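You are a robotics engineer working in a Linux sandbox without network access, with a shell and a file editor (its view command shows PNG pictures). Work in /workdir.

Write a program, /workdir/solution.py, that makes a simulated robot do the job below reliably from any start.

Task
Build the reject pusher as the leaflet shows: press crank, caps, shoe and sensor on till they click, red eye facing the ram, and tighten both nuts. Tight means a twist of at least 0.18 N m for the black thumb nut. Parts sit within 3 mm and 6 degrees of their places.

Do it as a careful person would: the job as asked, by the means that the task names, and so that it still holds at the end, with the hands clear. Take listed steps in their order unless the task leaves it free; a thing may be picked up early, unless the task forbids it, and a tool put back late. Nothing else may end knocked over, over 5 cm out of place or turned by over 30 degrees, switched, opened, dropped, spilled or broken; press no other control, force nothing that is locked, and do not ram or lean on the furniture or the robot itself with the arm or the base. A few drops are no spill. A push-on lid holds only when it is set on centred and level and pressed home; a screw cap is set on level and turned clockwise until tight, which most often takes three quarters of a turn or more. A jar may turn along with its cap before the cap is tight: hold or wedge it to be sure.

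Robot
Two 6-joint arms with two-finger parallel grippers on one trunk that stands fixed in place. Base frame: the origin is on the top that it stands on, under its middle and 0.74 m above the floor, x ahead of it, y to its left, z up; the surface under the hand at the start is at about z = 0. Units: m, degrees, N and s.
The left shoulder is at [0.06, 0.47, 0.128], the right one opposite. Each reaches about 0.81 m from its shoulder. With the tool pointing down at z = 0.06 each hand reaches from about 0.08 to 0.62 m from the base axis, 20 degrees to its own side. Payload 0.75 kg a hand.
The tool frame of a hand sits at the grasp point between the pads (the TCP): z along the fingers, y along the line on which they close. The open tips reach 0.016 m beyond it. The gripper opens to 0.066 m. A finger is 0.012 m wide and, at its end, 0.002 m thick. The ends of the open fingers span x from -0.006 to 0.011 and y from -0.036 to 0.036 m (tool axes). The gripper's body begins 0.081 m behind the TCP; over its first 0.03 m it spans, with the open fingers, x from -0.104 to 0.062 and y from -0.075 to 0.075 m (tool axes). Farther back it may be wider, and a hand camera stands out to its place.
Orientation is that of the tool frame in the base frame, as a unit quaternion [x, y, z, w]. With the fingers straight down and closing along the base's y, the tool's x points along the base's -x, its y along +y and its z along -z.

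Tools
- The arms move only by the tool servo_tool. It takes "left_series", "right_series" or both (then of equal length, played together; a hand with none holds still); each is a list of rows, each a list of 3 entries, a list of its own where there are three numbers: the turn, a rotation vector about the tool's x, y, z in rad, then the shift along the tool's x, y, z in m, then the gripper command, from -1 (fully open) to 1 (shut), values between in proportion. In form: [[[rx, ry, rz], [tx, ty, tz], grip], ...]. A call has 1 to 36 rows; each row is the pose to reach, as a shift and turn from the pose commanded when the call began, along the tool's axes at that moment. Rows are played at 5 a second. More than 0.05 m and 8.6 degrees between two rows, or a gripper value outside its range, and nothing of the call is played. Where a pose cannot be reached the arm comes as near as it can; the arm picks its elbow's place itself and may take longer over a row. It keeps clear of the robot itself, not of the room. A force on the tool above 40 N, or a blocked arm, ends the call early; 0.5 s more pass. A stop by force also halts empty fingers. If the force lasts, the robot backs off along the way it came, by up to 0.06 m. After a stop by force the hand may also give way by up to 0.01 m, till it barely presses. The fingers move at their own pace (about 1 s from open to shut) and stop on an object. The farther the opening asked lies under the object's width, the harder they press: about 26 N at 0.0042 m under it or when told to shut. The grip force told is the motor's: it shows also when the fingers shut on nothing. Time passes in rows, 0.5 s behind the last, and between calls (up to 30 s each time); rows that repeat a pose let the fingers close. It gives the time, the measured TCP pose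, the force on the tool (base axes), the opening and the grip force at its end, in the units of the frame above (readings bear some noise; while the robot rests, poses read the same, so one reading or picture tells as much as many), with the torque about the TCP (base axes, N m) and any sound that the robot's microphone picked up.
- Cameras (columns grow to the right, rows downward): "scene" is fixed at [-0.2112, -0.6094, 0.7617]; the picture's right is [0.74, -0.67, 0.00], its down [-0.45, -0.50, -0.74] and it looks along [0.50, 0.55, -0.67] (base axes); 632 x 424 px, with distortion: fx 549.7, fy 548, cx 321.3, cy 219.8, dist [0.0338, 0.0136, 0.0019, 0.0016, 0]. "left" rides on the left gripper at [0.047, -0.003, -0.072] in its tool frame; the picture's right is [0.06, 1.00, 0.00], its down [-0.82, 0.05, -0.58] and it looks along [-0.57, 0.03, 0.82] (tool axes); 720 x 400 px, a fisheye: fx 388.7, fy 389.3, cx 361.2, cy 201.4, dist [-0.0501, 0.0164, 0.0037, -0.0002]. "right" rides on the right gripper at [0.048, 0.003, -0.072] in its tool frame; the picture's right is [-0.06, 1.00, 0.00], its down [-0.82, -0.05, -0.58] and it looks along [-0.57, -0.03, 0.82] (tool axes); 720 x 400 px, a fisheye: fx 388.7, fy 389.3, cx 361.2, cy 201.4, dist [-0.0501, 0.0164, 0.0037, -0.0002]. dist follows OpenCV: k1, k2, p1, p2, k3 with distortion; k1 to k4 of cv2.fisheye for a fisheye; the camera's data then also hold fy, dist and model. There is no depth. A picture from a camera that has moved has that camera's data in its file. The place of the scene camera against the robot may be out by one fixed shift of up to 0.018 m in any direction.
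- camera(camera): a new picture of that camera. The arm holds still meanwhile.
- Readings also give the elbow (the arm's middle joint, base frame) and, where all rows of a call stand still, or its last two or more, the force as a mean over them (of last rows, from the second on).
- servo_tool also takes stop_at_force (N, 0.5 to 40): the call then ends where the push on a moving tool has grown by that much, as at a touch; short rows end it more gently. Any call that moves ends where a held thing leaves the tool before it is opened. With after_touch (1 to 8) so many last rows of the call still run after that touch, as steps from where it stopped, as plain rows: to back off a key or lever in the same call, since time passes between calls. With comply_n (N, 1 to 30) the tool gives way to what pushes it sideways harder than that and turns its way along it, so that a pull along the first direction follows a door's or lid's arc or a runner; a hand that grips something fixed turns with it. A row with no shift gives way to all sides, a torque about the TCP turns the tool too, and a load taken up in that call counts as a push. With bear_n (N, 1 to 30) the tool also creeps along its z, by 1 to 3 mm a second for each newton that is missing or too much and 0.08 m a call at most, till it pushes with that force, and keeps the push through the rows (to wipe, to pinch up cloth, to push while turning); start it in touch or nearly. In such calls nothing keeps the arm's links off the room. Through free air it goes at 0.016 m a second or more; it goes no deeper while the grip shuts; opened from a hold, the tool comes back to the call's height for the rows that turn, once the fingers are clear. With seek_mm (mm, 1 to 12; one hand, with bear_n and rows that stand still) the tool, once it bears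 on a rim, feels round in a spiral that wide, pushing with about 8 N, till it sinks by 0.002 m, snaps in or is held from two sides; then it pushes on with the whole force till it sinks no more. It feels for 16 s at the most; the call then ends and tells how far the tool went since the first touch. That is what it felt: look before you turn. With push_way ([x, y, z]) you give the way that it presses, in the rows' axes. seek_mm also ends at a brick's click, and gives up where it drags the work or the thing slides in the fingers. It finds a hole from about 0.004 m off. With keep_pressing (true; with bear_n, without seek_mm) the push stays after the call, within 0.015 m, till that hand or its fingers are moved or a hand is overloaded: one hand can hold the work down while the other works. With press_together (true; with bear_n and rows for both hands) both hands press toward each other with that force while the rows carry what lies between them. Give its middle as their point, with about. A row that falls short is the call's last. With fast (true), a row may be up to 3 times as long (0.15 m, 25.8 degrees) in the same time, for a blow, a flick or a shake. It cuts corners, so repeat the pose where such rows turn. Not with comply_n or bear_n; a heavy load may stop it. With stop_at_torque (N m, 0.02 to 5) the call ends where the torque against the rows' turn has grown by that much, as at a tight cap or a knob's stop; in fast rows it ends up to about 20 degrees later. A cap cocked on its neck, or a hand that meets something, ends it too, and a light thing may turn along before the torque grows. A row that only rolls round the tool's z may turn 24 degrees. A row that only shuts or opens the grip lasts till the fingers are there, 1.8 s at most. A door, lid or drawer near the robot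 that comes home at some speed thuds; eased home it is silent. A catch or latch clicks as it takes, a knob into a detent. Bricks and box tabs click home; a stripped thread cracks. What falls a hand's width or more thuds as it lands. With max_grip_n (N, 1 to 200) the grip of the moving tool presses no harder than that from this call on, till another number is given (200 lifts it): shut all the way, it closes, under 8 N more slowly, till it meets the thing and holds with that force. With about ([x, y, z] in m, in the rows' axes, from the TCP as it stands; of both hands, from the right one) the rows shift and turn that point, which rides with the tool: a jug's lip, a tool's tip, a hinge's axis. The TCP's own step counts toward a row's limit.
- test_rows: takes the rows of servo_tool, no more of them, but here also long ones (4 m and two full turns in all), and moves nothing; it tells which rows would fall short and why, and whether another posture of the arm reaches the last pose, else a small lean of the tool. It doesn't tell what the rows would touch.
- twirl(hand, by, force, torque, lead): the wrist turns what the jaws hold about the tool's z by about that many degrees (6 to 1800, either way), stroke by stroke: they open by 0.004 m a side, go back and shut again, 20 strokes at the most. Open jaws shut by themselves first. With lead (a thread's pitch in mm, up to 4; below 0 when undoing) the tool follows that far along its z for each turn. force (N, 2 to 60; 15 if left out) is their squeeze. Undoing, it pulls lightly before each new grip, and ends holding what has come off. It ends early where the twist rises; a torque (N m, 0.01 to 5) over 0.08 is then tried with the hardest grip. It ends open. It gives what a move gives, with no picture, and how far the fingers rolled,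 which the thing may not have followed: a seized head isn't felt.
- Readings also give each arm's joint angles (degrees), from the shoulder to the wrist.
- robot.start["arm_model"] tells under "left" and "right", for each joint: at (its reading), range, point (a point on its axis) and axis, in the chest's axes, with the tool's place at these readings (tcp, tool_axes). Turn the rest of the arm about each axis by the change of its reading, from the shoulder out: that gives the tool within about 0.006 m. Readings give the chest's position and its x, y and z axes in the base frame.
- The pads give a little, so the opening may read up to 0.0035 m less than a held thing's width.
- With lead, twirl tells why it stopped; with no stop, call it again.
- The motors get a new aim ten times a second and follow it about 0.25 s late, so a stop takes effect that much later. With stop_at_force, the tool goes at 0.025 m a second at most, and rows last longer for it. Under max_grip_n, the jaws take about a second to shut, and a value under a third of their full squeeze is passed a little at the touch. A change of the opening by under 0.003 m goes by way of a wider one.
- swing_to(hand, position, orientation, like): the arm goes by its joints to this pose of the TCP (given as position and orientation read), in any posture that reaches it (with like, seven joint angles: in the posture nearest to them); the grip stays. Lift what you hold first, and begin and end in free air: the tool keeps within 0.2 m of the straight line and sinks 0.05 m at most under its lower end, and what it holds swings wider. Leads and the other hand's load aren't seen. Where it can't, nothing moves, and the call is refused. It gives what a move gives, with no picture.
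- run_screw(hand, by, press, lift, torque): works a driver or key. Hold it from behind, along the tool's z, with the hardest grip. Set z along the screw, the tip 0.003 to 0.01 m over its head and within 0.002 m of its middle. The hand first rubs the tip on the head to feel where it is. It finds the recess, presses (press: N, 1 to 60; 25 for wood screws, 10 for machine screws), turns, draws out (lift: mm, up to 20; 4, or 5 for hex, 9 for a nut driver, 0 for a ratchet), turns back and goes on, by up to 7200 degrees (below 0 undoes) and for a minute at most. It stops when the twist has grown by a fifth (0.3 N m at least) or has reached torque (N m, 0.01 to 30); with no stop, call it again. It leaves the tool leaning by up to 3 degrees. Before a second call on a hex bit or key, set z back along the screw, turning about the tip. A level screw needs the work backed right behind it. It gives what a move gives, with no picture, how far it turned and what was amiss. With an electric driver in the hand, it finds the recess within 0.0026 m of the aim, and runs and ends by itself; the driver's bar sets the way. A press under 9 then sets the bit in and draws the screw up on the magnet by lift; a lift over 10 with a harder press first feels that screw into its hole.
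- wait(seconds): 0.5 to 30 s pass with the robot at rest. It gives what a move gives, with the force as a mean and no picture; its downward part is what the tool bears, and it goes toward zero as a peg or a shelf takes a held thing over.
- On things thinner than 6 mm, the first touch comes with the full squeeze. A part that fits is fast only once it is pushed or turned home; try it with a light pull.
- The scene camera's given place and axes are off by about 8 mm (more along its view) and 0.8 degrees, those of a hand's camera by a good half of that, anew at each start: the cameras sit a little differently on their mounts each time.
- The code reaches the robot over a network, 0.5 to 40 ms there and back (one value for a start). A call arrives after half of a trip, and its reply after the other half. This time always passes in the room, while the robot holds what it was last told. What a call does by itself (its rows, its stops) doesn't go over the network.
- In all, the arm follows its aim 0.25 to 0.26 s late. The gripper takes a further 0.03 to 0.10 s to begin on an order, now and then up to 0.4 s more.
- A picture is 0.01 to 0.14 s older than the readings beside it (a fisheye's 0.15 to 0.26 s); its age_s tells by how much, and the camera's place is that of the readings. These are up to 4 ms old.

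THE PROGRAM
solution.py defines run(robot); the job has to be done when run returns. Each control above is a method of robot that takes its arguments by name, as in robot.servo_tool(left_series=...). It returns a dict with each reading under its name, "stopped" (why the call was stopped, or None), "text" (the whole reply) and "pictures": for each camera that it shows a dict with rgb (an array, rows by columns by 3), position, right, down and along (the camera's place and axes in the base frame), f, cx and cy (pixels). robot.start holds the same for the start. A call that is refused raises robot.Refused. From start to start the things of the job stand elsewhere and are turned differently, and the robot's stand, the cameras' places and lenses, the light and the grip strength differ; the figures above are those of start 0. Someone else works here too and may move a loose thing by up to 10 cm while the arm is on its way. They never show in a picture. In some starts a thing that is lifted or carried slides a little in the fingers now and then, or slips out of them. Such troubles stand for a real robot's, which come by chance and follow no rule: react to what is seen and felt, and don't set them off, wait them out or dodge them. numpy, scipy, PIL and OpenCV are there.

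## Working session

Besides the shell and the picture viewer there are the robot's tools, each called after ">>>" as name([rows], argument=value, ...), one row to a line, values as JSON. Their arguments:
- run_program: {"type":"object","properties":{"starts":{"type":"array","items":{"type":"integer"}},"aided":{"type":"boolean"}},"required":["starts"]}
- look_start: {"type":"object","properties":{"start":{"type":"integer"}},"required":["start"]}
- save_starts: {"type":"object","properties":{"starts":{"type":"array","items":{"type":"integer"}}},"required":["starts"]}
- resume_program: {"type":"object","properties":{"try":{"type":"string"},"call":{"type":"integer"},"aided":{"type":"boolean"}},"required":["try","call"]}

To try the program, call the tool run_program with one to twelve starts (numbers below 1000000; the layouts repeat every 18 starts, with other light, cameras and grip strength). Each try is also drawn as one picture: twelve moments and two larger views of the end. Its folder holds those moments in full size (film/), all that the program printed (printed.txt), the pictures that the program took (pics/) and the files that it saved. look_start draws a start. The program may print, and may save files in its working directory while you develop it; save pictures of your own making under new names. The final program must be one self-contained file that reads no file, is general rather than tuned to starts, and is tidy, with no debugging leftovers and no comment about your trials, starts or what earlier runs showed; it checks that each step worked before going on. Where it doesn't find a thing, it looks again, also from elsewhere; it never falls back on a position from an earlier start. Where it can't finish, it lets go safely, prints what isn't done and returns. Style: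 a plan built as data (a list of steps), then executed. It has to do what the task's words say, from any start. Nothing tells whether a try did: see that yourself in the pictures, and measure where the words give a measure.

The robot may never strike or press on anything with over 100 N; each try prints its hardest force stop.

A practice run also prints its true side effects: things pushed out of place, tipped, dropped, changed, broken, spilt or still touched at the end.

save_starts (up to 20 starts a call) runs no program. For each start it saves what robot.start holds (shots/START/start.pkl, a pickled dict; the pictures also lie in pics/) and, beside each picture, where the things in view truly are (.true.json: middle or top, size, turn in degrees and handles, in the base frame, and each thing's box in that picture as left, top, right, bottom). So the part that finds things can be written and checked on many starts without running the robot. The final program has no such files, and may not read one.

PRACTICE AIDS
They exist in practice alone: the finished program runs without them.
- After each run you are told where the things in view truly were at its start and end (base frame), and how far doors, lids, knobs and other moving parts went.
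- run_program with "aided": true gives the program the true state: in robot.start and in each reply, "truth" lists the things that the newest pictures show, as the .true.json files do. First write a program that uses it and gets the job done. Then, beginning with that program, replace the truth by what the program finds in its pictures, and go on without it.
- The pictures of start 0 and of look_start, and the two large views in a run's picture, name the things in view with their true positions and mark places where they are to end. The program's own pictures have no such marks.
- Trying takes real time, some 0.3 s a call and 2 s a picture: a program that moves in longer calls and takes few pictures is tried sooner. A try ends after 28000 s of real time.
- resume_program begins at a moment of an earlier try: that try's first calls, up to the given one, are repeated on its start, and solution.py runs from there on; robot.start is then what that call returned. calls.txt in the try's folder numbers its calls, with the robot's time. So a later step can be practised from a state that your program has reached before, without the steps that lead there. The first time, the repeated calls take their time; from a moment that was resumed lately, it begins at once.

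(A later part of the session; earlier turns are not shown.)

```bash
cd /workdir && cat src/10_head.py src/50_arm.py src/60_plan.py
```

```text
"""Builds the reject pusher as its leaflet shows.

The hand cameras find the base and the parts by fitting edge models of them. Each part is
picked up (stood up or passed to the other hand first where need be), lined up with its seat
by sight, pressed or screwed home, and checked. PLAN, near the end, lists the steps.
Lengths are in metres and angles in radians, except in the drawings of the parts (mm).
"""
import re
from collections import Counter
from dataclasses import dataclass, field, replace
from functools import cache, cached_property, lru_cache
from itertools import combinations, pairwise, product

import cv2
import numpy as np
from numpy.linalg import norm
from scipy.linalg import block_diag
from scipy.optimize import least_squares
from scipy.spatial.transform import Rotation

MM = 0.001
DEG = np.pi / 180
X, Y, Z = np.eye(3)


class Setback(Exception):
    """A step went wrong, and may be tried again."""


class Lost(Setback):
    """Something is not where it was last seen, so the table has to be looked over anew."""


# ---------------------------------------------------------------- poses (4 x 4 matrices)

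def pose(axes=np.eye(3), origin=(0, 0, 0)):
    result = np.eye(4)
    result[:3, :3], result[:3, 3] = axes, origin
    return result


def shift(vector):
    return pose(origin=vector)


def turn(vector):
    return pose(cv2.Rodrigues(np.asarray(vector, float))[0])


def inverse(p):
    return pose(p[:3, :3].T, -p[:3, :3].T @ p[:3, 3])


def carry(p, points):
    return np.asarray(points) @ p[:3, :3].T + p[:3, 3]


def twist(six):
    """The pose of a rotation vector followed by a position."""
    return shift(six[3:]) @ turn(six[:3])


def untwist(p):
    return np.r_[Rotation.from_matrix(p[:3, :3]).as_rotvec(), p[:3, 3]]


def unit(v):
    return v / (norm(v, axis=-1, keepdims=True) + 1e-12)


def turned(p, vector, about=None):
    """p turned about one of the outer frame's directions, through its origin or a given point."""
    about = p[:3, 3] if about is None else about
    return shift(about) @ turn(vector) @ shift(-about) @ p


def swing(a, b):
    """The shortest rotation vector that takes direction a to direction b."""
    axis = np.cross(a, b)
    return unit(axis) * np.arctan2(norm(axis), np.dot(a, b))


def between(a, b):
    """The angle between two directions."""
    return norm(swing(a, b)) if np.dot(unit(a), unit(b)) > -0.999 else np.pi


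def heading(v):
    return np.arctan2(v[1], v[0])


def wrap(angle):
    return (angle + np.pi) % (2 * np.pi) - np.pi


def ramp(value, zero, one):
    return np.clip((value - zero) / (one - zero), 0, 1)


# ---------------------------------------------------------------- the arms

OPEN = 0.066
DOWN = pose(np.diag([-1.0, 1, -1]))
ELBOW, FOREARM, WRIST = np.array([0.05955, 0, 0.3]), 0.3, 0.1997
JOINT_AXES = (Z, Y, Y, Z, Y, Z)
JOINT_LINKS = (0 * Z, ELBOW, FOREARM * Z, 0 * Z, 0 * Z, WRIST * Z)
JOINT_RANGES = np.array([[-150, -18, 42, -80, 12, -168], [150, 64, 152, 80, 121, 168]]) * DEG
STIFFNESS = np.array([160, 250, 320, 50, 100, 15])              # N m per radian
SLACK = np.array([0.15, 0.35, 0.48, 0.11, 0.25, 0.17]) * DEG    # how far friction holds a joint back
SAG = np.array([0, 0, 0.42, 0, 0, 0]) * DEG                     # how far weight pulls it
SHOULDER_SLACK, SHOULDER_SAG = 1.7 * DEG, 2.8 * DEG             # more of both for each metre of reach


class Arm:
    """One arm. Its poses are true ones: the readings, mended by the joint offsets found by sight."""

    def __init__(self, robot, side):
        self.robot, self.side = robot, side
        self.sign = 1 if side == 'left' else -1
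        self.shoulder = np.array([0.06, 0.47 * self.sign, 0.128])
        self.mount = pose(Rotation.from_euler('ZYZ', [176.56 * self.sign, 35.09, -90.03], True).as_matrix(),
                          [0.0475, -0.0028 * self.sign, -0.07205])
        self.offsets = np.zeros(6)
        self.slack, self.sag = SLACK.copy(), SAG.copy()
        self.grip = -1.0
        self.gains = np.ones(3)
        self.home = shift([0.34, 0.39 * self.sign, 0.25]) @ DOWN
        self.load = None  # the shape that the hand holds, and its pose in the tool frame
        self.clicked = False
        self.note(robot.start)
        self.command = self.joints

    def note(self, reply):
        self.reply = reply
        for sound in re.findall('snap|click|pop', reply['text'].partition('heard:')[2]):
            self.clicked = sound != 'pop'
        self.joints = self.solve(pose(Rotation.from_quat(self.reading('orientation')).as_matrix(),
                                      self.reading('position')))
        return reply

    def reading(self, name):
        return self.reply[f'{self.side}_{name}']

    def find_camera(self):
        """Learns the camera's colour cast, and its place from where it shows the fingers."""
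        view = View(self.picture(), self.mount)
        colours = view.rgb[(view.rgb.min(2) > 40) & (view.rgb.max(2) < 240)]
        self.gains = 1 / np.median(colours / colours.mean(1, keepdims=True), 0)
        guesses = [shift(self.mount[:3, 2] * depth * MM) for depth in range(-15, 16, 3)]
        found = hunt(fingers(round(self.gap / MM)), guesses, view, 45, leeway(0.35, 4), belief=pose())
        if found.score < 0.5:
            raise Setback(f'the {self.side} camera does not show the fingers clearly')
        self.mount = inverse(found.at) @ self.mount

    def frames(self, joints):
        """Each joint's frame, and last that of the tool."""
        frames = [shift(self.shoulder)]
        for axis, link, angle in zip(JOINT_AXES, JOINT_LINKS, joints):
            frames.append(frames[-1] @ turn(axis * angle) @ shift(link))
        return frames

    def forward(self, joints):
        return self.frames(joints)[-1]

    def solve(self, tool):
        wrist = tool[:3, 3] - tool[:3, 2] * WRIST - self.shoulder
        upper, kink = norm(ELBOW), np.arctan2(ELBOW[0], ELBOW[2])
        bend = np.arccos(np.clip((wrist @ wrist - upper ** 2 - FOREARM ** 2) / (2 * upper * FOREARM), -1, 1))
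        lean = (np.arctan2(norm(wrist[:2]), wrist[2])
                - np.arctan2(FOREARM * np.sin(bend), upper + FOREARM * np.cos(bend)))
        hand = turn(-Y * (lean + bend)) @ turn(-Z * heading(wrist)) @ tool
        return np.array([heading(wrist), lean - kink, bend + kink, heading(hand[:2, 2]),
                         np.arccos(np.clip(hand[2, 2], -1, 1)), np.arctan2(hand[2, 1], -hand[2, 0])])

    def nearest(self, tool):
        """The allowed joint angles that come nearest to a pose."""
        return np.clip(self.solve(tool), *JOINT_RANGES)

    def strain(self, tool):
        """How awkward a pose is for the arm; infinite where it is out of reach."""
        joints = self.solve(tool)
        spare = np.minimum(joints - JOINT_RANGES[0], JOINT_RANGES[1] - joints)
        return np.inf if spare.min() < 0 else np.sum(ramp(spare, 15 * DEG, 0) ** 2) + 0.03 * joints[5] ** 2

    def rates(self):
        """How the tool turns and shifts with each joint (6 x 6)."""
        *frames, tool = self.frames(self.joints + self.offsets)
        axes = np.array([frame[:3, :3] @ axis for frame, axis in zip(frames, JOINT_AXES)])
        return np.c_[axes, np.cross(axes, tool[:3, 3] - np.array(frames)[:, :3, 3])].T

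    @property
    def tool(self):
        return self.forward(self.joints + self.offsets)

    def reset(self, tool):
        """Swings to a pose in free air, which leaves no doubt about what is commanded."""
        self.command = self.solve(tool) - self.offsets
        aim = self.forward(self.command)
        self.note(self.robot.swing_to(hand=self.side, position=aim[:3, 3].tolist(),
                                      orientation=Rotation.from_matrix(aim[:3, :3]).as_quat().tolist(),
                                      like=self.reading('joint angles')))

    def lead(self, joints, ways):
        """How far the command has to be ahead of joints that move these ways (-1 to 1 each)."""
        lead = ways * self.slack - self.sag
        reach = norm((self.frames(joints)[3][:3, 3] - self.shoulder)[:2])
        lead[1] += (ways[1] * SHOULDER_SLACK - SHOULDER_SAG) * reach
        return lead

    def send(self, rows, command, **options):
        """Plays rows, each a turn and a shift, that end at these commanded joint angles."""
        rows = [[row[:3], row[3:], self.grip] for row in np.round(rows, 7).tolist()]
        reply = self.note(self.robot.servo_tool(**{f'{self.side}_series': rows}, **options))
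        self.command = self.joints if reply['stopped'] else command
        if reply['stopped'] or 'out of reach' in reply['text']:
            raise Setback(reply['stopped'] or f'the {self.side} arm fell short')

    def play(self, commands):
        """Sends commanded joint angles as rows."""
        steps = [self.command]
        for command in commands:
            change = untwist(inverse(self.forward(steps[-1])) @ self.forward(command))
            count = int(max(norm(change[:3]) / (8 * DEG), norm(change[3:]) / 0.046)) + 1
            steps += list(np.linspace(steps[-1], command, count + 1)[1:])
        for first in range(1, len(steps), 36):
            back, batch = inverse(self.forward(self.command)), steps[first:first + 36]
            self.send([untwist(back @ self.forward(step)) for step in batch], batch[-1])

    def roll(self, by, **options):
        """Turns the last joint alone; clockwise as seen from above where the angle is positive."""
        angles = np.linspace(0, by, int(abs(by) / (22 * DEG)) + 2)
        rows = [[0, 0, angle, 0, 0, 0] for angle in [*angles[1:], by]]
        self.send(rows, self.command + by * np.eye(6)[5], **options)

    def follow(self, path, free=True):
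        """Moves through true joint angles. In free air, learns from where the joints come to rest."""
        before = self.joints
        ways, commands = np.zeros(6), []
        for joints in np.array(path) - self.offsets:
            ways = np.clip(ways + (joints - before) / (0.1 * SLACK), -1, 1)
            commands.append(joints + self.lead(joints, ways))
            before = joints
        self.play(commands + commands[-1:] * 2)
        if free:
            if 'leant on' in self.reply['text']:
                raise Setback(f'the {self.side} arm touched something')
            short = np.clip(before - self.joints, -0.5 * DEG, 0.5 * DEG) * (np.abs(ways) > 0.9)
            self.sag -= 0.12 * short
            self.slack = np.clip(self.slack + 0.08 * ways * short, 0.3 * SLACK, 2 * SLACK)

    def line(self, start, goal, pace):
        """Joint angles along a straight line that starts and ends gently."""
        change = untwist(inverse(start) @ goal)
        count = int(1.5 * max(norm(change[:3]) / (6 * DEG), norm(change[3:]) / pace)) + 1
        return [self.nearest(start @ twist(change * share)) for share in eased(count)]

    def glide(self, goal, pace=0.012, free=True):
        self.follow(self.line(self.tool, goal, pace), free)

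    def settle(self, goal, within, points=(PAD,)):
        """Moves to a pose and mends it till these points of the tool are about that near their places.

        Each move ends a little off by chance, so less is asked each time. Tells whether it got there.
        """
        for count in range(9):
            miss = norm((carry(goal, points) - carry(self.tool, points)) * [1, 1, 0.6], axis=1).max()
            askew = norm(untwist(inverse(goal) @ self.tool)[:3])
            if max(miss / within, askew / DEG) < 1 + 0.2 * count:
                return True
            if count > 1 and miss > 5 * MM:
                break
            self.glide(goal)
        return False

    def lower(self, goal):
        """Goes down toward a pose till something clicks, in steps so short that it only rests on what it meets."""
        self.clicked, stalls = False, 0
        while stalls < 2 and not self.clicked and (height := self.tool[2, 3]) > goal[2, 3] + 0.6 * MM:
            self.glide(shift(Z * max(height - goal[2, 3] - 3 * MM, 0)) @ goal, 2 * MM, free=False)
            stalls = stalls + 1 if height - self.tool[2, 3] < 1 * MM else 0

    def push(self, force):
        """Bears straight down with about that force on what the tool already touches."""
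        rates = self.rates()
        ways = np.clip(np.linalg.solve(rates, np.r_[0 * Z, -Z]) * 5, -1, 1) * (force > 0)
        full = self.joints + self.lead(self.joints, ways) + rates[3:].T @ (-force * Z) / STIFFNESS
        self.play(list(np.linspace(self.command, full, 4)[1:]) + [full] * 2)

    @property
    def gap(self):
        return self.reading('gripper_width')

    def set_fingers(self, gap):
        self.grip = float(np.clip(1 - 2 * gap / OPEN, -1, 1))
        self.play([self.command] * 2)

    def sweep(self, stops):
        """Joint angles from each set to the next, starting and ending gently."""
        path = []
        for start, goal in pairwise(stops):
            change = untwist(inverse(self.forward(start)) @ self.forward(goal))
            rows = max(norm(change[3:]) / 0.04, norm(change[:3]) / (8 * DEG), np.abs(goal - start).max() / (12 * DEG))
            path += [start + (goal - start) * share for share in eased(int(1.5 * rows + 0.99))]
        return path or stops[-1:]

    @property
    def carried(self):
        """The load as a list of solids."""
        return [(self.load[0], self.tool @ self.load[1])] if self.load else []

    def picture(self):
        return self.robot.camera(camera=self.side)['pictures'][self.side]

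    def look(self):
        view = View(self.picture(), self.tool @ self.mount, self.gains)
        view.block(hand(self.tool, self.gap)[:2])
        return view


def hand(tool, gap):
    """The solids of a hand at a pose and an opening."""
    gap = round(gap / MM)
    return [(fingers(gap), tool), (knuckles(gap), tool), (PALM, tool)]


def eased(count):
    shares = np.arange(1, count + 1) / count
    return shares * shares * (3 - 2 * shares)


# ---------------------------------------------------------------- planning grips and paths

HALF_WIDTH = 0.59        # the hands stay within the robot's own width
CRUISE = 0.09            # fingertips and loads travel above this height
STEEPEST = 56 * DEG      # the most that a hand may tilt near the table
STEADY_ELBOW = 57 * DEG  # with its elbow bent less, an arm moves less exactly


class Room:
    """The solids that a hand and its load have to keep clear of, less what they may be grazed by."""

    def __init__(self, solids, graze=0.0):
        self.graze = graze
        self.solids = [(shape, inverse(at), carry(at, shape.points)) for shape, at in solids]
        self.boxes = np.array([(points.min(0), points.max(0)) for _, _, points in self.solids]).reshape(-1, 2, 3)

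    def gap(self, shape, at):
        """How near a solid comes to the others, the table or the sides; 0.02 at the most."""
        points = carry(at, shape.points)
        low, high = points.min(0) - 0.02, points.max(0) + 0.02
        least = min(0.02, points[:, 2].min(), HALF_WIDTH - np.abs(points[:, 1]).max())
        for k in np.flatnonzero(np.all((self.boxes[:, 0] < high) & (self.boxes[:, 1] > low), 1)):
            if least < 0:
                break
            other, into, edges = self.solids[k]
            edges = edges[np.all((edges > low) & (edges < high), 1)]
            least = min(least, self.graze + other.gap(carry(into, points)).min(),
                        self.graze + shape.gap(carry(inverse(at), edges)).min(initial=1))
        return least

    def fits(self, tool, opening, margin):
        """Whether a hand has room; its bulky parts need more than its fingertips."""
        return all(self.gap(*solid) >= margin + more
                   for solid, more in zip(hand(tool, opening)[::-1], (7 * MM, 3 * MM, 0)))

    def free_spots(self):
        """Points of the bare table, and how much room there is around each."""
        spots = np.array(list(product(np.arange(0.06, 0.47, 0.025), np.arange(-0.45, 0.46, 0.025), [0])))
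        room = np.min([shape.gap(carry(into, spots + 5 * MM * Z)) for shape, into, _ in self.solids], 0)
        return spots[room > 0.03], room[room > 0.03]


@dataclass
class Move:
    """How a part gets from where it lies to a target."""
    arm: Arm
    grip: Grip
    opening: float
    target: np.ndarray = None
    seat: np.ndarray = None  # the target in the base's frame, where it is the part's seat


def drawn_back(shape, grip, by):
    """The grip moved back along the fingers, till their tips are that far clear of the part around them."""
    points = carry(inverse(grip.at), shape.points)
    return grip.at @ shift(Z * (points[np.abs(points[:, 0]) < 0.022, 2].min() - 0.016 - by))


def slant(tool):
    """The cost of a hand's tilt."""
    return (np.arccos(min(-tool[2, 2], 1)) / (25 * DEG)) ** 2 if -tool[2, 2] > np.cos(STEEPEST) else np.inf


def effort(arm, shape, grip, at):
    """How awkward it is to take or leave a part at a pose; infinite where the arm can't."""
    tool = at @ grip.at
    if slant(tool) == np.inf or (strain := arm.strain(tool)) == np.inf:
        return np.inf
    strains = strain, arm.strain(at @ drawn_back(shape, grip, 6 * MM)), arm.strain(shift(0.026 * Z) @ tool)
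    return 0.5 * max(strains) + slant(tool)


def has_room(room, shape, grip, at, opening, margin):
    """Whether the hand can come in at that opening and close."""
    tools = [at @ grip.at, at @ drawn_back(shape, grip, -4 * MM), at @ drawn_back(shape, grip, 12 * MM)]
    return (all(room.fits(tool, opening, margin) for tool in tools)
            and all(room.fits(tools[0], gap, margin) for gap in (grip.width, (grip.width + opening) / 2)))


def ways_to_take(arms, room, part, at, shunned=()):
    """The moves that can pick a part up, as yet without targets, each with its cost; the cheapest first."""
    found = []
    options = [(effort(arm, part.shape, grip, at) + grip.cost
                + sum(ramp(norm(untwist(inverse(grip.at) @ bad.at)), 0.7, 0) for bad in shunned), arm, grip)
               for arm, grip in product(arms, part.grips)]
    for cost, arm, grip in sorted(options, key=lambda option: option[0]):
        if cost == np.inf or len(found) >= 150:
            break
        for more, margin, price in ((20, 2.4, 0), (20, 0.6, 0.3), (10, 2.4, 0.5), (8, 0.6, 1.2)):
            opening = min(OPEN, grip.width + more * MM)
            if has_room(room, part.shape, grip, at, opening, margin * MM):
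                found.append((cost + price, Move(arm, grip, opening)))
                break
    return sorted(found, key=lambda option: option[0])


def way_to_seat(takes, room, part, base, nearest):
    """The cheapest of the moves that can bring the part to its seat, if any can."""
    options = []
    for (cost, move), twin in product(takes, part.twins):
        seat = part.seat @ turn(Z * twin * DEG)
        if not move.grip.spare and (move.arm is nearest or move.arm.solve(base @ seat @ move.grip.at)[2] > STEADY_ELBOW):
            looks_away = (seat @ move.grip.at)[:2, 0] @ -seat[:2, 3] / 0.25
            options.append((cost + looks_away + 1.5 * effort(move.arm, part.shape, move.grip, base @ seat), move, seat))
    options = sorted((option for option in options if option[0] < np.inf), key=lambda option: option[0])
    for margin, (_, move, seat) in product((2 * MM, 0.6 * MM), options[:200]):
        if has_room(room, part.shape, move.grip, base @ seat, min(OPEN, move.grip.width + 7 * MM), margin):
            return Move(move.arm, move.grip, move.opening, base @ seat, seat)
    return None


def laying(part, grip, up):
    """The pose in which a grip can leave the part on a bare table to settle with that side up, if there is one."""
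    back = -grip.at[:3, 2]
    up = max((carry(turn(Z * twin * DEG), up) for twin in part.twins), key=back.dot)
    tip = np.clip(between(up, back) - 30 * DEG, 0, part.topple)
    if between(up, back) - tip > STEEPEST:
        return None
    at = part.shape.laid(carry(turn(unit(swing(up, back)) * tip), up), 0, 0 * Z)
    return at if has_room(Room([]), part.shape, grip, at, min(OPEN, grip.width + 0.02), 0.3 * MM) else None


def way_to_spot(takes, room, part, up, taker, near):
    """A move that sets the part down with that side up, well in reach of the arm that takes it next."""
    spots, around = room.free_spots()
    reach = norm(spots[:, :2] - taker.shoulder[:2], axis=1)
    prices = (25 * np.maximum(np.abs(reach - 0.39) - 0.08, 0) + 2 * norm(spots - near, axis=1)
              + 1.5 * ramp(around, part.shape.radius + 0.04, 0.03) + ramp(spots[:, 0], 0.14, 0.06))
    layings = [(cost, move, at) for cost, move in takes if (at := laying(part, move.grip, up)) is not None]
    layings.sort(key=lambda option: option[0] + slant(option[2] @ option[1].grip.at))
    options = []
    for (cost, move, at), yaw in product(layings[:12], ALL_ROUND[::2]):
        foot, at = move.arm.shoulder * [1, 1, 0], turn(Z * yaw * DEG) @ at
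        radii = np.round(norm(spots - foot, axis=1) / 0.02) * 0.02
        for radius in set(radii[radii < 0.7]):
            total = cost + effort(move.arm, part.shape, move.grip, shift(foot + radius * X) @ at)
            options += [(total + prices[k], move, at, spots[k]) for k in np.flatnonzero(radii == radius)
                        if total < np.inf]
    sequels = [grip for grip in part.grips * bool(options)
               if up[2] > 0.99 or (at := laying(part, grip, Z)) is not None and slant(at @ grip.at) < 3.5]
    for _, move, at, spot in sorted(options, key=lambda option: option[0])[:2500]:
        target = shift(spot) @ turn(Z * heading(spot - move.arm.shoulder)) @ at

        def works(arm, grip, most, margin):
            return (effort(arm, part.shape, grip, target) < most
                    and has_room(room, part.shape, grip, target, min(OPEN, grip.width + 0.02), margin))

        if (room.gap(part.shape, shift(0.012 * Z) @ target) > 0.011 and works(move.arm, move.grip, np.inf, 0.3 * MM)
                and any(works(taker, grip, 3.8, 1.5 * MM) for grip in sequels)):
            return Move(move.arm, move.grip, move.opening, target)
    return None


def way_through(arm, room, goal):
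    """Joint angles that take the hand and its load over everything to a pose."""
    def solids(joints):
        tool = arm.forward(joints)
        return hand(tool, arm.gap) + ([(arm.load[0], tool @ arm.load[1])] if arm.load else [])

    def gap(joints):
        return min(room.gap(*solid) for solid in solids(joints))

    def raised(joints, height):
        for _ in range(2):
            lowest = min(carry(at, shape.points)[:, 2].min() for shape, at in solids(joints))
            joints = arm.nearest(shift(Z * max(height - lowest, 0)) @ arm.forward(joints))
        return joints

    def is_clear(joints, needed):
        """Near either end of the way, no more room is asked than there is at that end."""
        here = arm.forward(joints)[:3, 3]
        return gap(joints) >= min(needed, *[min(there, 0.7 * there) - 1 * MM + 0.2 * max(norm(here - point) - 0.05, 0)
                                            for there, point in ends])

    start, end = arm.joints + arm.offsets, arm.nearest(goal)
    ends = [(gap(joints), arm.forward(joints)[:3, 3]) for joints in (start, end)]
    home = arm.solve(arm.home)
    first, last = [np.r_[joints[0], home[1:5], joints[5]] for joints in (start, end)]
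    at_home = [np.r_[home[:5], joints[5]] for joints in (start, end)]
    detours = [], [first], [last], [first, last], at_home, [first, *at_home], [*at_home, last]
    for needed, via, height in product((0.012, 0.004), detours, (CRUISE, 0.16, 0)):
        path = arm.sweep([start, raised(start, height), *via, raised(end, height), end])
        if all(is_clear(joints, needed) for joints in path):
            return path
    raise Setback(f'the {arm.side} arm has no free way')


def viewpoints(arm, room, point, distance, count):
    """Tool poses from which the camera sees a point from well apart, in an easy order."""
    aim = turn(-Y * 19 * DEG)[:3, 2]
    options = []
    for yaw, pitch, roll, farther in product(ALL_ROUND, (-15, 0, -30, 20), (0, -22, 22), (0, 0.05, 0.11)):
        axes = turn(Z * yaw * DEG) @ turn(Y * pitch * DEG) @ turn(X * roll * DEG) @ DOWN
        tool = shift(point) @ axes @ shift(-arm.mount[:3, 3] - aim * (distance + farther))
        cost = 0.3 * arm.strain(tool) + abs(pitch + 15) / 60 + abs(roll) / 90 + farther * 10
        if cost < np.inf and tool[2, 3] > 0.075:
            options.append((cost, tool, axes[:3, :3] @ aim))
    chosen = []
    while options and len(chosen) < count:
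        options.sort(key=lambda option: -option[0] - sum(4 * ramp(option[2] @ ray, 0.72, 1) for _, _, ray in chosen))
        while options:
            option = options.pop()
            eye = (option[1] @ arm.mount)[:3, 3]
            if room.fits(option[1], OPEN, 0.012) and not any(
                    shape.hides(carry(into, eye), carry(into, [point + 0.03 * unit(eye - point)]))
                    for shape, into, _ in room.solids):
                chosen.append(option)
                break
    tools = sorted((tool for _, tool, _ in chosen), key=lambda tool: arm.solve(tool)[5])
    return tools[::-1] if arm.joints[5] > 0 else tools
```

```bash
cd /workdir && cat src/80_work.py src/90_plan.py
```

```text
# ---------------------------------------------------------------- handling parts

PECKS = [0 * Z] + [carry(turn(Z * angle * DEG), radius * MM * X)
                   for radius, angles in ((0, (0,)), (1.2, (0, 180, 90, 270)), (2.2, (45, 225, 135, 315)))
                   for angle in angles]
FREE_RUN = 5.4 * 360 * DEG  # a nut spins freely for somewhat more than this
TIGHT = 0.32                # N m; well over what is asked, as the reading is rough
TWIST_RATE = 0.025 / DEG    # N m per radian by which the twist of a seated nut grows at most


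def pick_up(bench, item, move):
    arm, grip, shape, at = move.arm, move.grip, item.shape, item.at
    bench.go(arm, at @ drawn_back(shape, grip, 0.025))
    for span in (36, 14):
        found = refit(shape, at, arm.look(), leeway([0.05, 0.05, 1], [3, 3, 0.15], at), span, bench.things(item))
        if found.score < 0.25 or norm(found.at[:3, 3] - item.at[:3, 3]) > 0.015:
            raise Setback('it has moved')
        at = found.at
        if abs(arm.gap - move.opening) > 1.5 * MM:
            arm.set_fingers(move.opening)
        arm.settle(at @ drawn_back(shape, grip, 6 * MM), 1.2 * MM)
    if not arm.settle(at @ grip.at, 0.7 * MM):
        raise Setback('the fingers did not get round it')
    held = inverse(arm.tool) @ at
    arm.set_fingers(0)
    if not -4.5 * MM < arm.gap - grip.width < 2.5 * MM:
        raise Setback('the fingers missed it')
    pinched = held @ grip.at @ shift(PAD)
    arm.load = shape, shift(-Y * pinched[1, 3]) @ turned(held, swing(pinched[:3, 1], Y), pinched[:3, 3])
    bench.loose.remove(item)
    arm.glide(shift(0.024 * Z) @ arm.tool)
    bench.sight_load(arm)


def let_go(arm, by=8 * MM):
    """Opens the fingers by that much, draws them back from what they held, and opens them fully."""
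    shape, held = arm.load
    points = carry(held, shape.points)
    arm.set_fingers(arm.gap + by)
    arm.load = None
    arm.glide(arm.tool @ shift(Z * (points[:, 2].min(where=np.abs(points[:, 0]) < 0.022, initial=0) - 0.05)))
    arm.set_fingers(OPEN)


def set_down(bench, arm, target):
    shape, held = arm.load
    tool = target @ inverse(held)
    bench.go(arm, shift(0.022 * Z) @ tool)
    arm.settle(shift(6 * MM * Z) @ tool, 2 * MM)
    arm.lower(shift(-4 * MM * Z) @ tool)
    bench.loose.append(Loose(shape, level(target, carry(target, shape.middle))))
    let_go(arm, 0.02)


def choose_move(bench, part, item, shunned):
    """The move that takes a loose part to its seat, or else to a spot where it is easier to take."""
    taker = bench.nearest_arm((bench.base @ part.seat)[:3, 3])
    for graze in (0, 2 * MM):
        room = bench.room(item, graze)
        takes = ways_to_take(bench.arms, room, part, item.at, shunned)
        move = way_to_seat(takes, room, part, bench.base, taker)
        for up in [up for up in part.shape.rests if up[2] > 0.99 or abs(up[2]) < 0.01]:
            move = move or way_to_spot(takes, room, part, up, taker, item.at[:3, 3])
        if move:
            return move
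    raise Lost('no hand can get at it')


def fetch(bench, part, tried):
    """Gets the part into a hand that can mount it, by way of a better spot where need be.

    Grips tried before are shunned, and those used now are added to them.
    """
    goal, shunned = (bench.base @ part.seat)[:3, 3], tuple(tried)
    items = [item for item in bench.loose if item.shape is part.shape]
    if not items:
        raise Lost('it was not found')
    item = min(items, key=lambda item: norm(item.at[:3, 3] - goal))
    for _ in range(6):
        bench.inspect(item)
        move = choose_move(bench, part, item, shunned)
        tried.append(move.grip)
        pick_up(bench, item, move)
        if move.seat is not None:
            return move
        set_down(bench, move.arm, move.target)
        item = bench.loose[-1]
    raise Setback('it could not be set upright within reach')


def over(bench, move, offset):
    """The tool's pose that holds the part at an offset from its seat."""
    return bench.base @ shift(offset) @ move.seat @ inverse(move.arm.load[1])


def line_up(bench, part, move, height):
    """Brings the held part to a height over its seat, till a new picture changes nothing."""
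    arm = move.arm
    for _ in range(4):
        goal, holes = over(bench, move, height * Z), carry(arm.load[1], np.array(part.holes) * MM)
        arm.settle(goal, 0.6 * MM, holes)
        bench.sight(arm)
        if np.abs(carry(over(bench, move, height * Z), holes) - carry(goal, holes))[:, :2].max() < 0.5 * MM:
            break


def put_on(bench, part, move):
    """Lines the held part up over its seat by sight and lowers it, feeling for the way in.

    A nut goes on so short a way that, in doubt, the height of its stud is felt too.
    """
    arm, pecks, stud_top = move.arm, list(PECKS), 0
    if part.turns:
        pecks.insert(1, 4.5 * MM * (move.seat @ move.grip.at)[:3, 1])
    bench.go(arm, over(bench, move, max(CRUISE - part.seat[2, 3], part.entry + 0.02) * Z))
    bench.sight(arm)
    for aside in pecks:
        line_up(bench, part, move, part.entry + 5 * MM)
        arm.settle(over(bench, move, aside + (part.entry + 3 * MM) * Z), 0.5 * MM,
                   carry(arm.load[1], np.array(part.holes) * MM))
        arm.lower(over(bench, move, aside - 2 * MM * Z))
        height, rim = arm.tool[2, 3], over(bench, move, part.entry * Z)[2, 3]
        stud_top = max(stud_top, height, rim)
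        if arm.clicked or height < (stud_top - 2 * MM if part.turns else rim - 0.45 * part.entry):
            return
        arm.glide(shift(4 * MM * Z) @ arm.tool, free=False)
    raise Setback('it would not go on')


def centre_ram(bench):
    """Shifts the ram along its slide by closing the fingers where its pin belongs, unless that is covered."""
    arm = bench.nearest_arm(bench.base[:3, 3])
    for _, move in ways_to_take([arm], bench.room(PARTS['ram']), RAM_PIN, bench.base @ RAM_PIN.seat)[:1]:
        tools = [RAM_PIN.seat @ at for at in (drawn_back(RAM, move.grip, 0.02), move.grip.at)]
        bench.go(arm, bench.base @ tools[0])
        arm.set_fingers(move.opening)
        for within in (1 * MM, 0.4 * MM):
            bench.mend_base(arm.look(), [(RAM, bench.base @ RAM_PIN.seat)] * ('ram' not in bench.mounted))
            arm.settle(bench.base @ tools[1], within)
        arm.set_fingers(0)
        pinched = abs(arm.gap - move.grip.width) < 4 * MM
        arm.set_fingers(move.opening)
        arm.glide(bench.base @ tools[0])
        arm.set_fingers(OPEN)
        if not pinched:
            raise Setback("the fingers missed the ram's pin")
    return arm


def confirm(bench, part, arm):
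    """Makes sure by sight that a part sits on its seat."""
    found = bench.measure(arm, part)
    if found.score < 0.33:
        raise Lost('it does not show in its place')
    miss = untwist(inverse(part.seat) @ found.at)
    if max(norm(miss[3:5]), miss[5]) > 2.7 * MM or norm(miss[:2 if len(part.twins) > 2 else 3]) > 5 * DEG:
        if part is not bench.threaded:
            bench.loose.append(Loose(part.shape, bench.base @ found.at))
        raise Setback('it does not sit right')


def roll_range(bench, arm, opening):
    """Between which angles the last joint can turn the hand where it is."""
    room, joints = Room(bench.stand + bench.leaflet), arm.joints + arm.offsets
    barred = [angle for angle in np.arange(-165, 166, 5) * DEG
              if not room.fits(arm.forward(np.r_[joints[:5], angle]), opening, 6 * MM)]
    return (max([angle for angle in barred if angle < joints[5]], default=-165 * DEG) + 5 * DEG,
            min([angle for angle in barred if angle >= joints[5]], default=165 * DEG) - 5 * DEG)


def screw_down(bench, part, arm, free_run):
    """Turns a nut on its stud stroke by stroke: fast through its free run, then step by step till it is tight."""
    def hold(angle, lift=0.0):
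        upright = bench.base @ part.seat @ shift((22.5 * MM + lift) * Z) @ DOWN
        return arm.forward(np.r_[arm.solve(upright)[:5], angle])

    opening = 36 * MM
    arm.set_fingers(opening)
    arm.load = None
    if not free_run:
        bench.go(arm, max((hold(angle * DEG, 0.03) for angle in range(-150, 151, 50)),
                          key=lambda tool: bench.room().gap(PALM, tool)))
    first, last = roll_range(bench, arm, opening)
    for _ in range(int(12 * 360 * DEG / max(last - first, 90 * DEG))):
        arm.roll(first - arm.command[5])
        bench.mend_base(arm.look(), bench.assembly()[-1:])
        if not arm.settle(hold(first), 0.8 * MM, [0 * Z]):
            raise Setback('the fingers did not get round it')
        friction = min(abs(arm.reading('torque')[2]), 0.1)
        arm.set_fingers(0)
        if arm.gap < 20 * MM:
            bench.threaded = None
            raise Lost('it fell off its stud')
        if free_run > 0:
            arm.push(3)
            arm.roll(min(free_run, last - first), stop_at_torque=0.25)
            free_run -= last - first
        while free_run <= 0 and arm.command[5] < last - 10 * DEG and arm.gap > 22 * MM:
            missing = TIGHT + friction - arm.reading('torque')[2]
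            arm.roll(np.clip(missing / TWIST_RATE, 4 * DEG, 13 * DEG))
            if arm.reading('torque')[2] > TIGHT + friction:
                arm.set_fingers(opening)
                arm.glide(shift(0.03 * Z) @ arm.tool)
                arm.set_fingers(OPEN)
                return
        arm.set_fingers(opening)
    raise Setback('it did not get tight')


def free_hands(bench):
    """Draws the hands back to their homes after a setback."""
    for arm in sorted(bench.arms, key=lambda arm: arm.tool[2, 3]):
        if arm.load:
            arm.set_fingers(0)
            if arm.gap < 4 * MM:
                arm.load, bench.stale = None, True
        elif arm.grip == 1:
            arm.set_fingers(arm.gap + 0.01)
        if arm.tool[2, 3] < 0.12:
            arm.glide(shift(0.03 * Z) @ arm.tool if arm.load else arm.tool @ shift(-0.03 * Z), free=False)
        bench.park(arm)
        arm.reset(arm.home)
        if not arm.load:
            arm.set_fingers(OPEN)


def unload(bench):
    """Sets down what the hands still hold."""
    for arm in [arm for arm in bench.arms if arm.load]:
        shape, held = arm.load
        part = next(part for part in PARTS.values() if part.shape is shape)
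        takes = [(0, Move(arm, Grip(inverse(held) @ shift(-3 * MM * Z), arm.gap, 0, True, 0), OPEN))]
        moves = (way_to_spot(takes, bench.room(), part, up, arm, arm.tool[:3, 3]) for up in shape.rests)
        if not (move := next(filter(None, moves), None)):
            raise Lost('there is no spot to set it down')
        set_down(bench, arm, move.target)


# ---------------------------------------------------------------- the steps

def get_ready(bench, _part, _tried):
    for arm in bench.arms:
        arm.find_camera()
        arm.reset(arm.home)
    bench.survey(calibrate=True)


def press_on(bench, part, tried):
    move = fetch(bench, part, tried)
    arm = move.arm
    put_on(bench, part, move)
    for force in (12, 18, 18, 24):
        if not arm.clicked:
            arm.push(force)
    if not arm.clicked:
        raise Setback('it did not click')
    let_go(arm)
    confirm(bench, part, arm)
    if not arm.clicked:
        bench.loose.append(Loose(part.shape, bench.base @ part.seat))
        raise Setback('it popped loose')


def lay_on(bench, part, tried):
    move = fetch(bench, part, tried)
    put_on(bench, part, move)
    let_go(move.arm)
    confirm(bench, part, move.arm)


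def lay_in_slide(bench, part, tried):
    move = fetch(bench, part, tried)
    put_on(bench, part, move)
    let_go(move.arm)
    confirm(bench, part, centre_ram(bench))


def lay_on_pins(bench, part, tried):
    centre_ram(bench)
    lay_on(bench, part, tried)


def screw_on(bench, part, tried):
    if part is bench.threaded:
        arm, free_run = bench.nearest_arm((bench.base @ part.seat)[:3, 3]), 0
    else:
        move = fetch(bench, part, tried)
        put_on(bench, part, move)
        arm, free_run, bench.threaded = move.arm, FREE_RUN, part
    screw_down(bench, part, arm, free_run)
    confirm(bench, part, arm)
    bench.threaded = None


PLAN = [
    (get_ready, 'survey'),
    (press_on, 'sensor'),
    (press_on, 'crank'),
    (lay_in_slide, 'ram'),
    (lay_on, 'bridge'),
    (screw_on, 'first nut'),
    (screw_on, 'second nut'),
    (lay_on_pins, 'link'),
    (press_on, 'crank cap'),
    (press_on, 'ram cap'),
    (press_on, 'shoe'),
]
TRIES = 6


def attempt(robot, bench, action, name):
    """Does a step, again after each setback. Tells whether it got done."""
    part, tried = PARTS.get(name), []
    for count in range(TRIES):
        try:
            if count:
                free_hands(bench)
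            if part and bench.stale:
                bench.survey()
            unload(bench)
            action(bench, part, tried)
        except (Setback, robot.Refused) as setback:
            print(f'{name}: {setback}')
            bench.stale |= isinstance(setback, Lost)
        else:
            bench.mounted += (name,) if part else ()
            return True
    return False


def stand_clear(robot, bench, troubled):
    """Leaves both hands empty and away from the work."""
    for count in range(3):
        try:
            if troubled or count:
                free_hands(bench)
            unload(bench)
            for arm in bench.arms:
                bench.park(arm)
            return
        except (Setback, robot.Refused) as setback:
            print(f'standing clear: {setback}')


def run(robot):
    bench, steps = Bench(robot), list(PLAN)
    while steps and attempt(robot, bench, *steps[0]):
        steps.pop(0)
    stand_clear(robot, bench, troubled=bool(steps))
    if steps:
        print('Not done:', ', '.join(name for _, name in steps))
```

```bash
cd /workdir && cat src/20_shapes.py src/30_models.py src/35_parts.py
```

```text
# ---------------------------------------------------------------- edge models

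def circle(x, y, radius, corners=32):
    angles = np.arange(corners) * 2 * np.pi / corners
    return np.c_[x + radius * np.cos(angles), y + radius * np.sin(angles)]


def oblong(x0, x1, y0, y1):
    (x0, x1), (y0, y1) = sorted([x0, x1]), sorted([y0, y1])
    return np.array([[x0, y0], [x1, y0], [x1, y1], [x0, y1]], float)


def ring(outline, height):
    return np.c_[outline, np.full(len(outline), height)]


@dataclass
class Prism:
    """An anticlockwise outline raised from one height to another (mm)."""
    outline: np.ndarray
    low: float
    high: float
    paint: str
    holes: tuple = ()
    top: np.ndarray = None  # the upper outline, where it tapers
    pieces: tuple = ()      # its convex pieces, where the outline is not convex
    bevel: float = 0.0      # the radius to which its square edges are rounded
    foot: bool = True       # whether its lower rim shows as an edge
    crown: bool = True      # whether its upper rim does

    def moved(self, at):
        """The same prism at an upright pose."""
        def move(outline):
            return outline @ at[:2, :2].T + at[:2, 3] / MM

        return replace(self, outline=move(self.outline), low=self.low + at[2, 3] / MM, high=self.high + at[2, 3] / MM,
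                       holes=tuple(map(move, self.holes)), pieces=tuple(map(move, self.pieces)),
                       top=None if self.top is None else move(self.top))

    def walls(self, outline, stride=1):
        """The lower and the upper corners, and the normal of the wall that follows each."""
        lower = ring(outline, self.low)[::stride]
        upper = ring(outline if self.top is None else self.top, self.high)[::stride]
        return lower, upper, unit(np.cross(np.roll(lower, -1, 0) - lower, upper - lower))

    def edges(self, spacing):
        """Rows of point, direction, the normals of both faces, and whether the edge is rounded."""
        rows = []

        def add(a, b, first, second, rounded=False):
            count = max(1, int(norm(b - a) / spacing + 0.43))
            for share in (np.arange(count) + 0.5) / count:
                rows.append(np.r_[(a + share * (b - a)) * MM, unit(b - a), first, second, rounded])

        lower, upper, normals = self.walls(self.outline)
        for k in range(len(lower)):
            add(lower[k], upper[k], normals[k - 1], normals[k], len(lower) > 8)
            if self.crown:
                add(upper[k - 1], upper[k], normals[k - 1], Z)
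            if self.foot:
                add(lower[k - 1], lower[k], normals[k - 1], -Z)
        for hole in self.holes:
            lower, upper = ring(hole, self.low), ring(hole, self.high)
            for k in range(len(hole)):
                if self.crown:
                    add(upper[k - 1], upper[k], Z, Z)
                if self.foot:
                    add(lower[k], lower[k - 1], -Z, -Z)
        return np.array(rows)

    def hulls(self):
        """Each convex piece as planes (normal, distance)."""
        for piece in self.pieces or [self.outline]:
            lower, _, normals = self.walls(piece, max(1, len(piece) // 16))
            walls = np.c_[normals, np.sum(lower * normals, 1) * MM]
            yield np.vstack([walls, [0, 0, 1, self.high * MM], [0, 0, -1, -self.low * MM]])


@dataclass
class Mark:
    """A round patch unlike the face near it, which tells how a part lies (mm)."""
    centre: tuple
    normal: np.ndarray
    radii: tuple               # of a circle on the patch and of one on the face
    beside: tuple = (0, 0, 0)  # how far from the patch the second circle is centred


class Shape:
    """A rigid thing made of prisms. Its rests are the directions in it that may point up."""

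    def __init__(self, *prisms, spacing=2.0, marks=(), rests=(Z,)):
        self.prisms, self.marks, self.rests = prisms, marks, rests
        self.paint = prisms[0].paint
        rows = [prism.edges(spacing) for prism in prisms]
        self.paints = np.concatenate([[p.paint] * len(r) for p, r in zip(prisms, rows)])
        self.owners = np.concatenate([[k] * len(r) for k, r in enumerate(rows)])
        rows = np.vstack(rows)
        self.points, self.ways, self.first, self.second = np.split(rows[:, :12], 4, 1)
        self.rounded = rows[:, 12] > 0
        self.rims = np.all(self.first == self.second, 1)
        square = np.abs(np.sum(self.first * self.second, 1)) < 0.1
        self.bevels = np.array([prism.bevel * MM for prism in prisms])[self.owners] * square
        hulls = [hull for prism in prisms for hull in prism.hulls()]
        self.planes = np.vstack(hulls)
        self.starts = np.cumsum([0] + [len(hull) for hull in hulls[:-1]])
        self.least, self.most = self.points.min(0), self.points.max(0)
        self.middle = (self.least + self.most) / 2
        self.radius = norm(self.points - self.middle, axis=1).max()

    def laid(self, up, yaw, foot):
        """Its pose with that direction up and its middle over a point at the height of its foot."""
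        at = turn(Z * yaw) @ turn(swing(up + 1e-9 * X, Z))
        return shift(foot - np.r_[carry(at, self.middle)[:2], carry(at, self.points)[:, 2].min()]) @ at

    def hides(self, eye, points):
        """Which points lie behind the shape as seen from the eye (all in its own frame)."""
        rays = points - eye
        room = self.planes[:, 3] - 0.1 * MM - self.planes[:, :3] @ eye
        rate = rays @ self.planes[:, :3].T + 1e-12
        at = room / rate
        enter = np.maximum.reduceat(np.where(rate < 0, at, 0), self.starts, 1)
        leave = np.minimum.reduceat(np.where(rate > 0, at, np.inf), self.starts, 1)
        return np.any((enter < leave) & (enter < 1), 1)

    def gap(self, points):
        """About how far the points lie outside the shape (in its own frame)."""
        outside = points @ self.planes[:, :3].T - self.planes[:, 3]
        return np.maximum.reduceat(outside, self.starts, 1).min(1)


# ---------------------------------------------------------------- drawings (mm)

def dee(x, radius, flat):
    return np.maximum(circle(x, 0, radius, 16), [-np.inf, -flat])


def pin(x, y, low, high):
    """A bright pin, whose lower half mirrors what it stands on."""
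    outline = circle(x, y, 3.8, 24)
    return (Prism(outline, low, low + 7, 'mirror', foot=False, crown=False),
            Prism(outline, low + 7, high, 'grey', foot=False, bevel=0.7))


def cheek(x0, x1, y0, y1, high):
    """A white block beside the ram, with a lead-in on its inner side."""
    outline = oblong(x0, x1, y0, y1)
    return (Prism(outline, 14, high - 2.5, 'white', crown=False),
            Prism(outline, high - 2.5, high, 'white', top=oblong(x0, x1, y0 + np.sign(y0) * 1.8, y1), foot=False))


BASE = Shape(
    Prism(oblong(-140, 140, -60, 60), 3.5, 14, 'plate', bevel=1),
    Prism(oblong(-27.6, 100.25, -12.35, 12.35), 14, 27.9, 'white'),
    Prism(oblong(-105.95, -60.15, -16, 16), 14, 35.2, 'steel', bevel=1.5),
    Prism(dee(-75, 3.85, 2.7), 35.2, 47.2, 'steel', foot=False),
    Prism(oblong(-33.2, -6.55, 30.9, 51.4), 14, 26.25, 'black', holes=(oblong(-30.2, -9.55, 33.9, 48.4),)),
    *[prism for side in (-1, 1) for prism in (
        *cheek(-7.85, 8.25, 12.7 * side, 20.1 * side, 39.1),
        *cheek(47.3, 77.45, 12.7 * side, 45.15 * side, 48.6),
        Prism(circle(62.45, 31.05 * side, 2.9, 16), 48.6, 66.7, 'steel', foot=False))],
    spacing=2.5)
ANY_TILT = [X * np.sin(tilt) + Z * np.cos(tilt) for tilt in np.linspace(0, np.pi, 7)]
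SENSOR = Shape(Prism(oblong(-10, 10, -7, 7), 0, 31.9, 'blue', bevel=1),
               spacing=1, rests=(Z, X, -X, Y, -Y, -Z),
               marks=(Mark((5, 0, 32.6), Z, (0.7, 3.6)), Mark((0, -7.5, 22), -Y, (2, 7))))
CRANK = Shape(Prism(circle(0, 0, 30, 128), 0, 12, 'pink', holes=(dee(0, 4.1, 2.6),)),
              *pin(0, 18, 12, 28),
              spacing=1.5, rests=(Z, -Y, unit(0.3 * Y - Z)), marks=(Mark((0, 18, 23), Z, (2, 9)),))
RAM = Shape(Prism(oblong(-67, 67, -12.05, 12.05), 0, 19.8, 'green', bevel=1.1),
            *pin(-55, 0, 20, 36),
            Prism(oblong(49.1, 59.1, -5, 5), 19.8, 35.9, 'green', bevel=1, foot=False),
            spacing=1.2, rests=(Z, Y, -Y), marks=(Mark((-55, 0, 35), Z, (2, 8), (25, 0, -15)),))
BRIDGE = Shape(Prism(oblong(-15.05, 15.05, -45, 45), 0, 10, 'white', bevel=0.5,
                     holes=(circle(0, -31, 3.5), circle(0, 31, 3.5))),
               spacing=1.2, rests=(Z, X), marks=(Mark((0, -31, 10), Z, (1.5, 7)), Mark((0, 31, 10), Z, (1.5, 7))))
NUT = Shape(Prism(circle(0, 0, 13, 12), 5.1, 15.2, 'black', holes=(circle(0, 0, 3.1, 12),)),
            Prism(circle(0, 0, 7.3, 12), 0, 5.1, 'steel', holes=(circle(0, 0, 3.1, 12),), crown=False),
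            spacing=1, rests=ANY_TILT, marks=(Mark((0, 0, 0), -Z, (5.2, 10)),))
LINK = Shape(Prism(oblong(-50, 50, -9, 9), 0, 8, 'purple', bevel=0.5,
                   holes=(circle(-40, 0, 4.5), circle(40, 0, 4.5))),
             spacing=1.2, rests=(Z, Y))
CAP = Shape(Prism(circle(0, 0, 9, 48), 0, 12.2, 'yellow', holes=(circle(0, 0, 4.1, 24),), crown=False),
            Prism(circle(0, 0, 9, 48), 11.9, 12.9, 'yellow', bevel=0.9, foot=False),
            spacing=1, rests=ANY_TILT, marks=(Mark((0, 0, 0), -Z, (2, 6.5)),))
SHOE_OUTLINE = np.array([(-19, -26), (19, -26), (19, -21), (4.15, 0), (19, 21), (19, 26), (-19, 26)])
SHOE = Shape(Prism(SHOE_OUTLINE, 0, 20, 'pink', holes=(oblong(-12.25, -1.75, -5.25, 5.25),),
                   pieces=(SHOE_OUTLINE[:4], SHOE_OUTLINE[3:], oblong(-19, 4.15, -26, 26))),
             spacing=1.2, rests=(Z, X, -X, Y))
BOARD = Shape(Prism(oblong(-105, 105, -85, 85), 0, 8, 'wood', foot=False), spacing=5)
MOTOR = Shape(Prism(oblong(-138, -105, -12.5, 12.5), 14, 38, 'steel'), spacing=4)
MAST = Shape(Prism(circle(0, 0, 52, 16), 0, 45, 'steel'), Prism(circle(0, 0, 42, 16), 45, 110, 'black'),
             Prism(circle(0, 0, 25, 16), 110, 400, 'blue'), spacing=15)
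ARM_FOOT = Shape(Prism(circle(0, 0, 134, 8), 0, 29, 'black').moved(turn(Z * 22.5 * DEG)),
                 Prism(circle(0, 0, 94, 16), 29, 120, 'black'), Prism(circle(0, 0, 76, 16), 120, 160, 'black'),
                 spacing=10)


def leaflet(width):
    sides = -width / 2, width / 2
    return Shape(Prism(oblong(-3, 193, *sides), 0, 270, 'white', top=oblong(122, 145, *sides)), spacing=10)


@cache
def fingers(gap):
    """The tapering ends of both fingers in the tool frame, at an opening in mm."""
    return Shape(*[Prism(oblong(-18.2, 17.7, side * (gap / 2 + 4.65), side * (gap / 2 + 23)), -30.8, 15.8, 'black',
                         top=oblong(-1.3, 8.7, side * gap / 2, side * (gap / 2 + 1.6)), foot=False)
                   for side in (-1, 1)], spacing=1.5)


@cache
def knuckles(gap):
    return Shape(*[Prism(oblong(-wide, wide, side * (gap / 2 + 4.65), side * (gap / 2 + 24)), low, high, 'black',
                         top=oblong(-slim, slim, side * (gap / 2 + 4.65), side * (gap / 2 + 24)))
                   for side in (-1, 1) for wide, slim, low, high in ((27, 20, -40, -30.8), (27, 27, -81, -40))],
                 spacing=6)


PALM = Shape(Prism(oblong(-27, 27, -75, 75), -111, -81, 'black'),
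             Prism(oblong(27, 62, -12, 12), -90, -72, 'black', top=oblong(27, 52, -12, 12)),
             Prism(oblong(-108, -27, -28, 28), -140, -83, 'black', top=oblong(-100, -27, -28, 28)),
             Prism(circle(0, 0, 62, 8), -250, -125, 'black'), spacing=12)


# ---------------------------------------------------------------- the parts and their seats

PAD = np.array([3.5, 0, 12]) * MM  # the point of the tool that takes hold, near the fingertips
ALL_ROUND = range(0, 360, 15)
LEANS = [0] + [side * lean for lean in (15, 30, 37, 45, 53, 60, 75, 90) for side in (-1, 1)]


@dataclass
class Pinch:
    """A place to take a part: a point (mm), the headings of the hand (degrees) and the width (mm)."""
    point: tuple
    headings: tuple
    width: float
    spare: bool = False  # good only for moving the part to a better spot


@dataclass
class Grip:
    at: np.ndarray  # the tool in the part's frame
    width: float
    lean: float
    spare: bool
    cost: float


@dataclass(eq=False)
class Part:
    name: str
    shape: Shape
    seat: np.ndarray              # its pose on the base when mounted
    entry: float                  # how far above the seat it first meets its pins or walls
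    pinches: tuple
    twins: tuple = (0,)           # the turns (degrees) that leave it the same
    holes: tuple = ((0, 0, 0),)   # its points that have to be lined up (mm)
    turns: bool = False           # whether it is held on its axis, to be turned
    topple: float = 20 * DEG      # the tilt from which it safely settles when let go

    @cached_property
    def grips(self):
        pad = PAD * [not self.turns, 1, 1]
        return [Grip(shift(np.array(pinch.point) * MM + Z * rise * MM) @ turn(Z * way * DEG) @ turn(Y * lean * DEG)
                     @ DOWN @ shift(-(PAD if lean else pad)), pinch.width * MM, abs(lean) * DEG,
                     pinch.spare or abs(lean) > (0 if self.turns else 30), 0.3 * rise + 0.25 * rank)
                for rank, pinch in enumerate(self.pinches)
                for way, lean, rise in product(pinch.headings, LEANS, (0, 2.5))]


def seat(x, y, z, yaw=0.0):
    return shift(np.array([x, y, z]) * MM) @ turn(Z * yaw * DEG)


ALONG, ACROSS = (0, 180), (90, 270)
PARTS = {part.name: part for part in (
    Part('sensor', SENSOR, seat(-19.9, 41.15, 18), 8.2 * MM,
         (Pinch((0, 0, 22), ALONG, 14.5), Pinch((0, 0, 22), ACROSS, 20)),
         holes=((-10, 0, 0), (10, 0, 0)), topple=8 * DEG),
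    Part('crank', CRANK, seat(-75, 0, 36), 11.2 * MM,
         (Pinch((0, 0, 6.5), ALL_ROUND, 60), Pinch((0, 18, 19), ALL_ROUND[::2], 8, spare=True))),
    Part('ram', RAM, seat(57.95, 0, 28), 20.5 * MM,
         (Pinch((-30, 0, 10), ALONG, 24), Pinch((0, 0, 10), ALONG, 24, spare=True),
          Pinch((35, 0, 10), ALONG, 24, spare=True), Pinch((54.1, 0, 29), ACROSS, 10, spare=True),
          Pinch((-55, 0, 29), ACROSS, 8, spare=True)), holes=((-55, 0, 0), (10, 0, 0))),
    Part('bridge', BRIDGE, seat(62.45, 0, 48.5), 18.1 * MM,
         (Pinch((0, 0, 6.5), ACROSS, 30), Pinch((0, -25, 6.5), ACROSS, 30, spare=True),
          Pinch((0, 25, 6.5), ACROSS, 30, spare=True)), ALONG, ((0, -31, 0), (0, 31, 0))),
    *[Part(name, NUT, seat(62.45, y, 58.4), 8.2 * MM, (Pinch((0, 0, 9), ALL_ROUND, 25.5),), ALL_ROUND[::2],
           turns=True, topple=15 * DEG)
      for name, y in (('first nut', 31.05), ('second nut', -31.05))],
    Part('link', LINK, seat(-36.03, 9, 48, -13), 16 * MM,
         (Pinch((0, 0, 5), ALONG, 18),), ALONG, ((-40, 0, 0), (40, 0, 0))),
    *[Part(name, CAP, seat(x, y, 56.5), 7.5 * MM, (Pinch((0, 0, 7), ALL_ROUND, 18),), ALL_ROUND)
      for name, x, y in (('crank cap', -75, 18), ('ram cap', 2.95, 0))],
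    Part('shoe', SHOE, seat(119.05, 0, 48), 16 * MM,
         (Pinch((-7, 0, 11), ALONG, 52), Pinch((-5.5, 0, 11), ACROSS, 27, spare=True)), holes=((-7, 0, 0),)))}
RAM_PIN = replace(PARTS['ram'], pinches=PARTS['ram'].pinches[-1:])


@cache
def built(names):
    """The base with these parts on it, as one shape."""
    return Shape(*BASE.prisms, *[prism.moved(PARTS[name].seat) for name in names for prism in PARTS[name].shape.prisms],
                 spacing=2.5)
```

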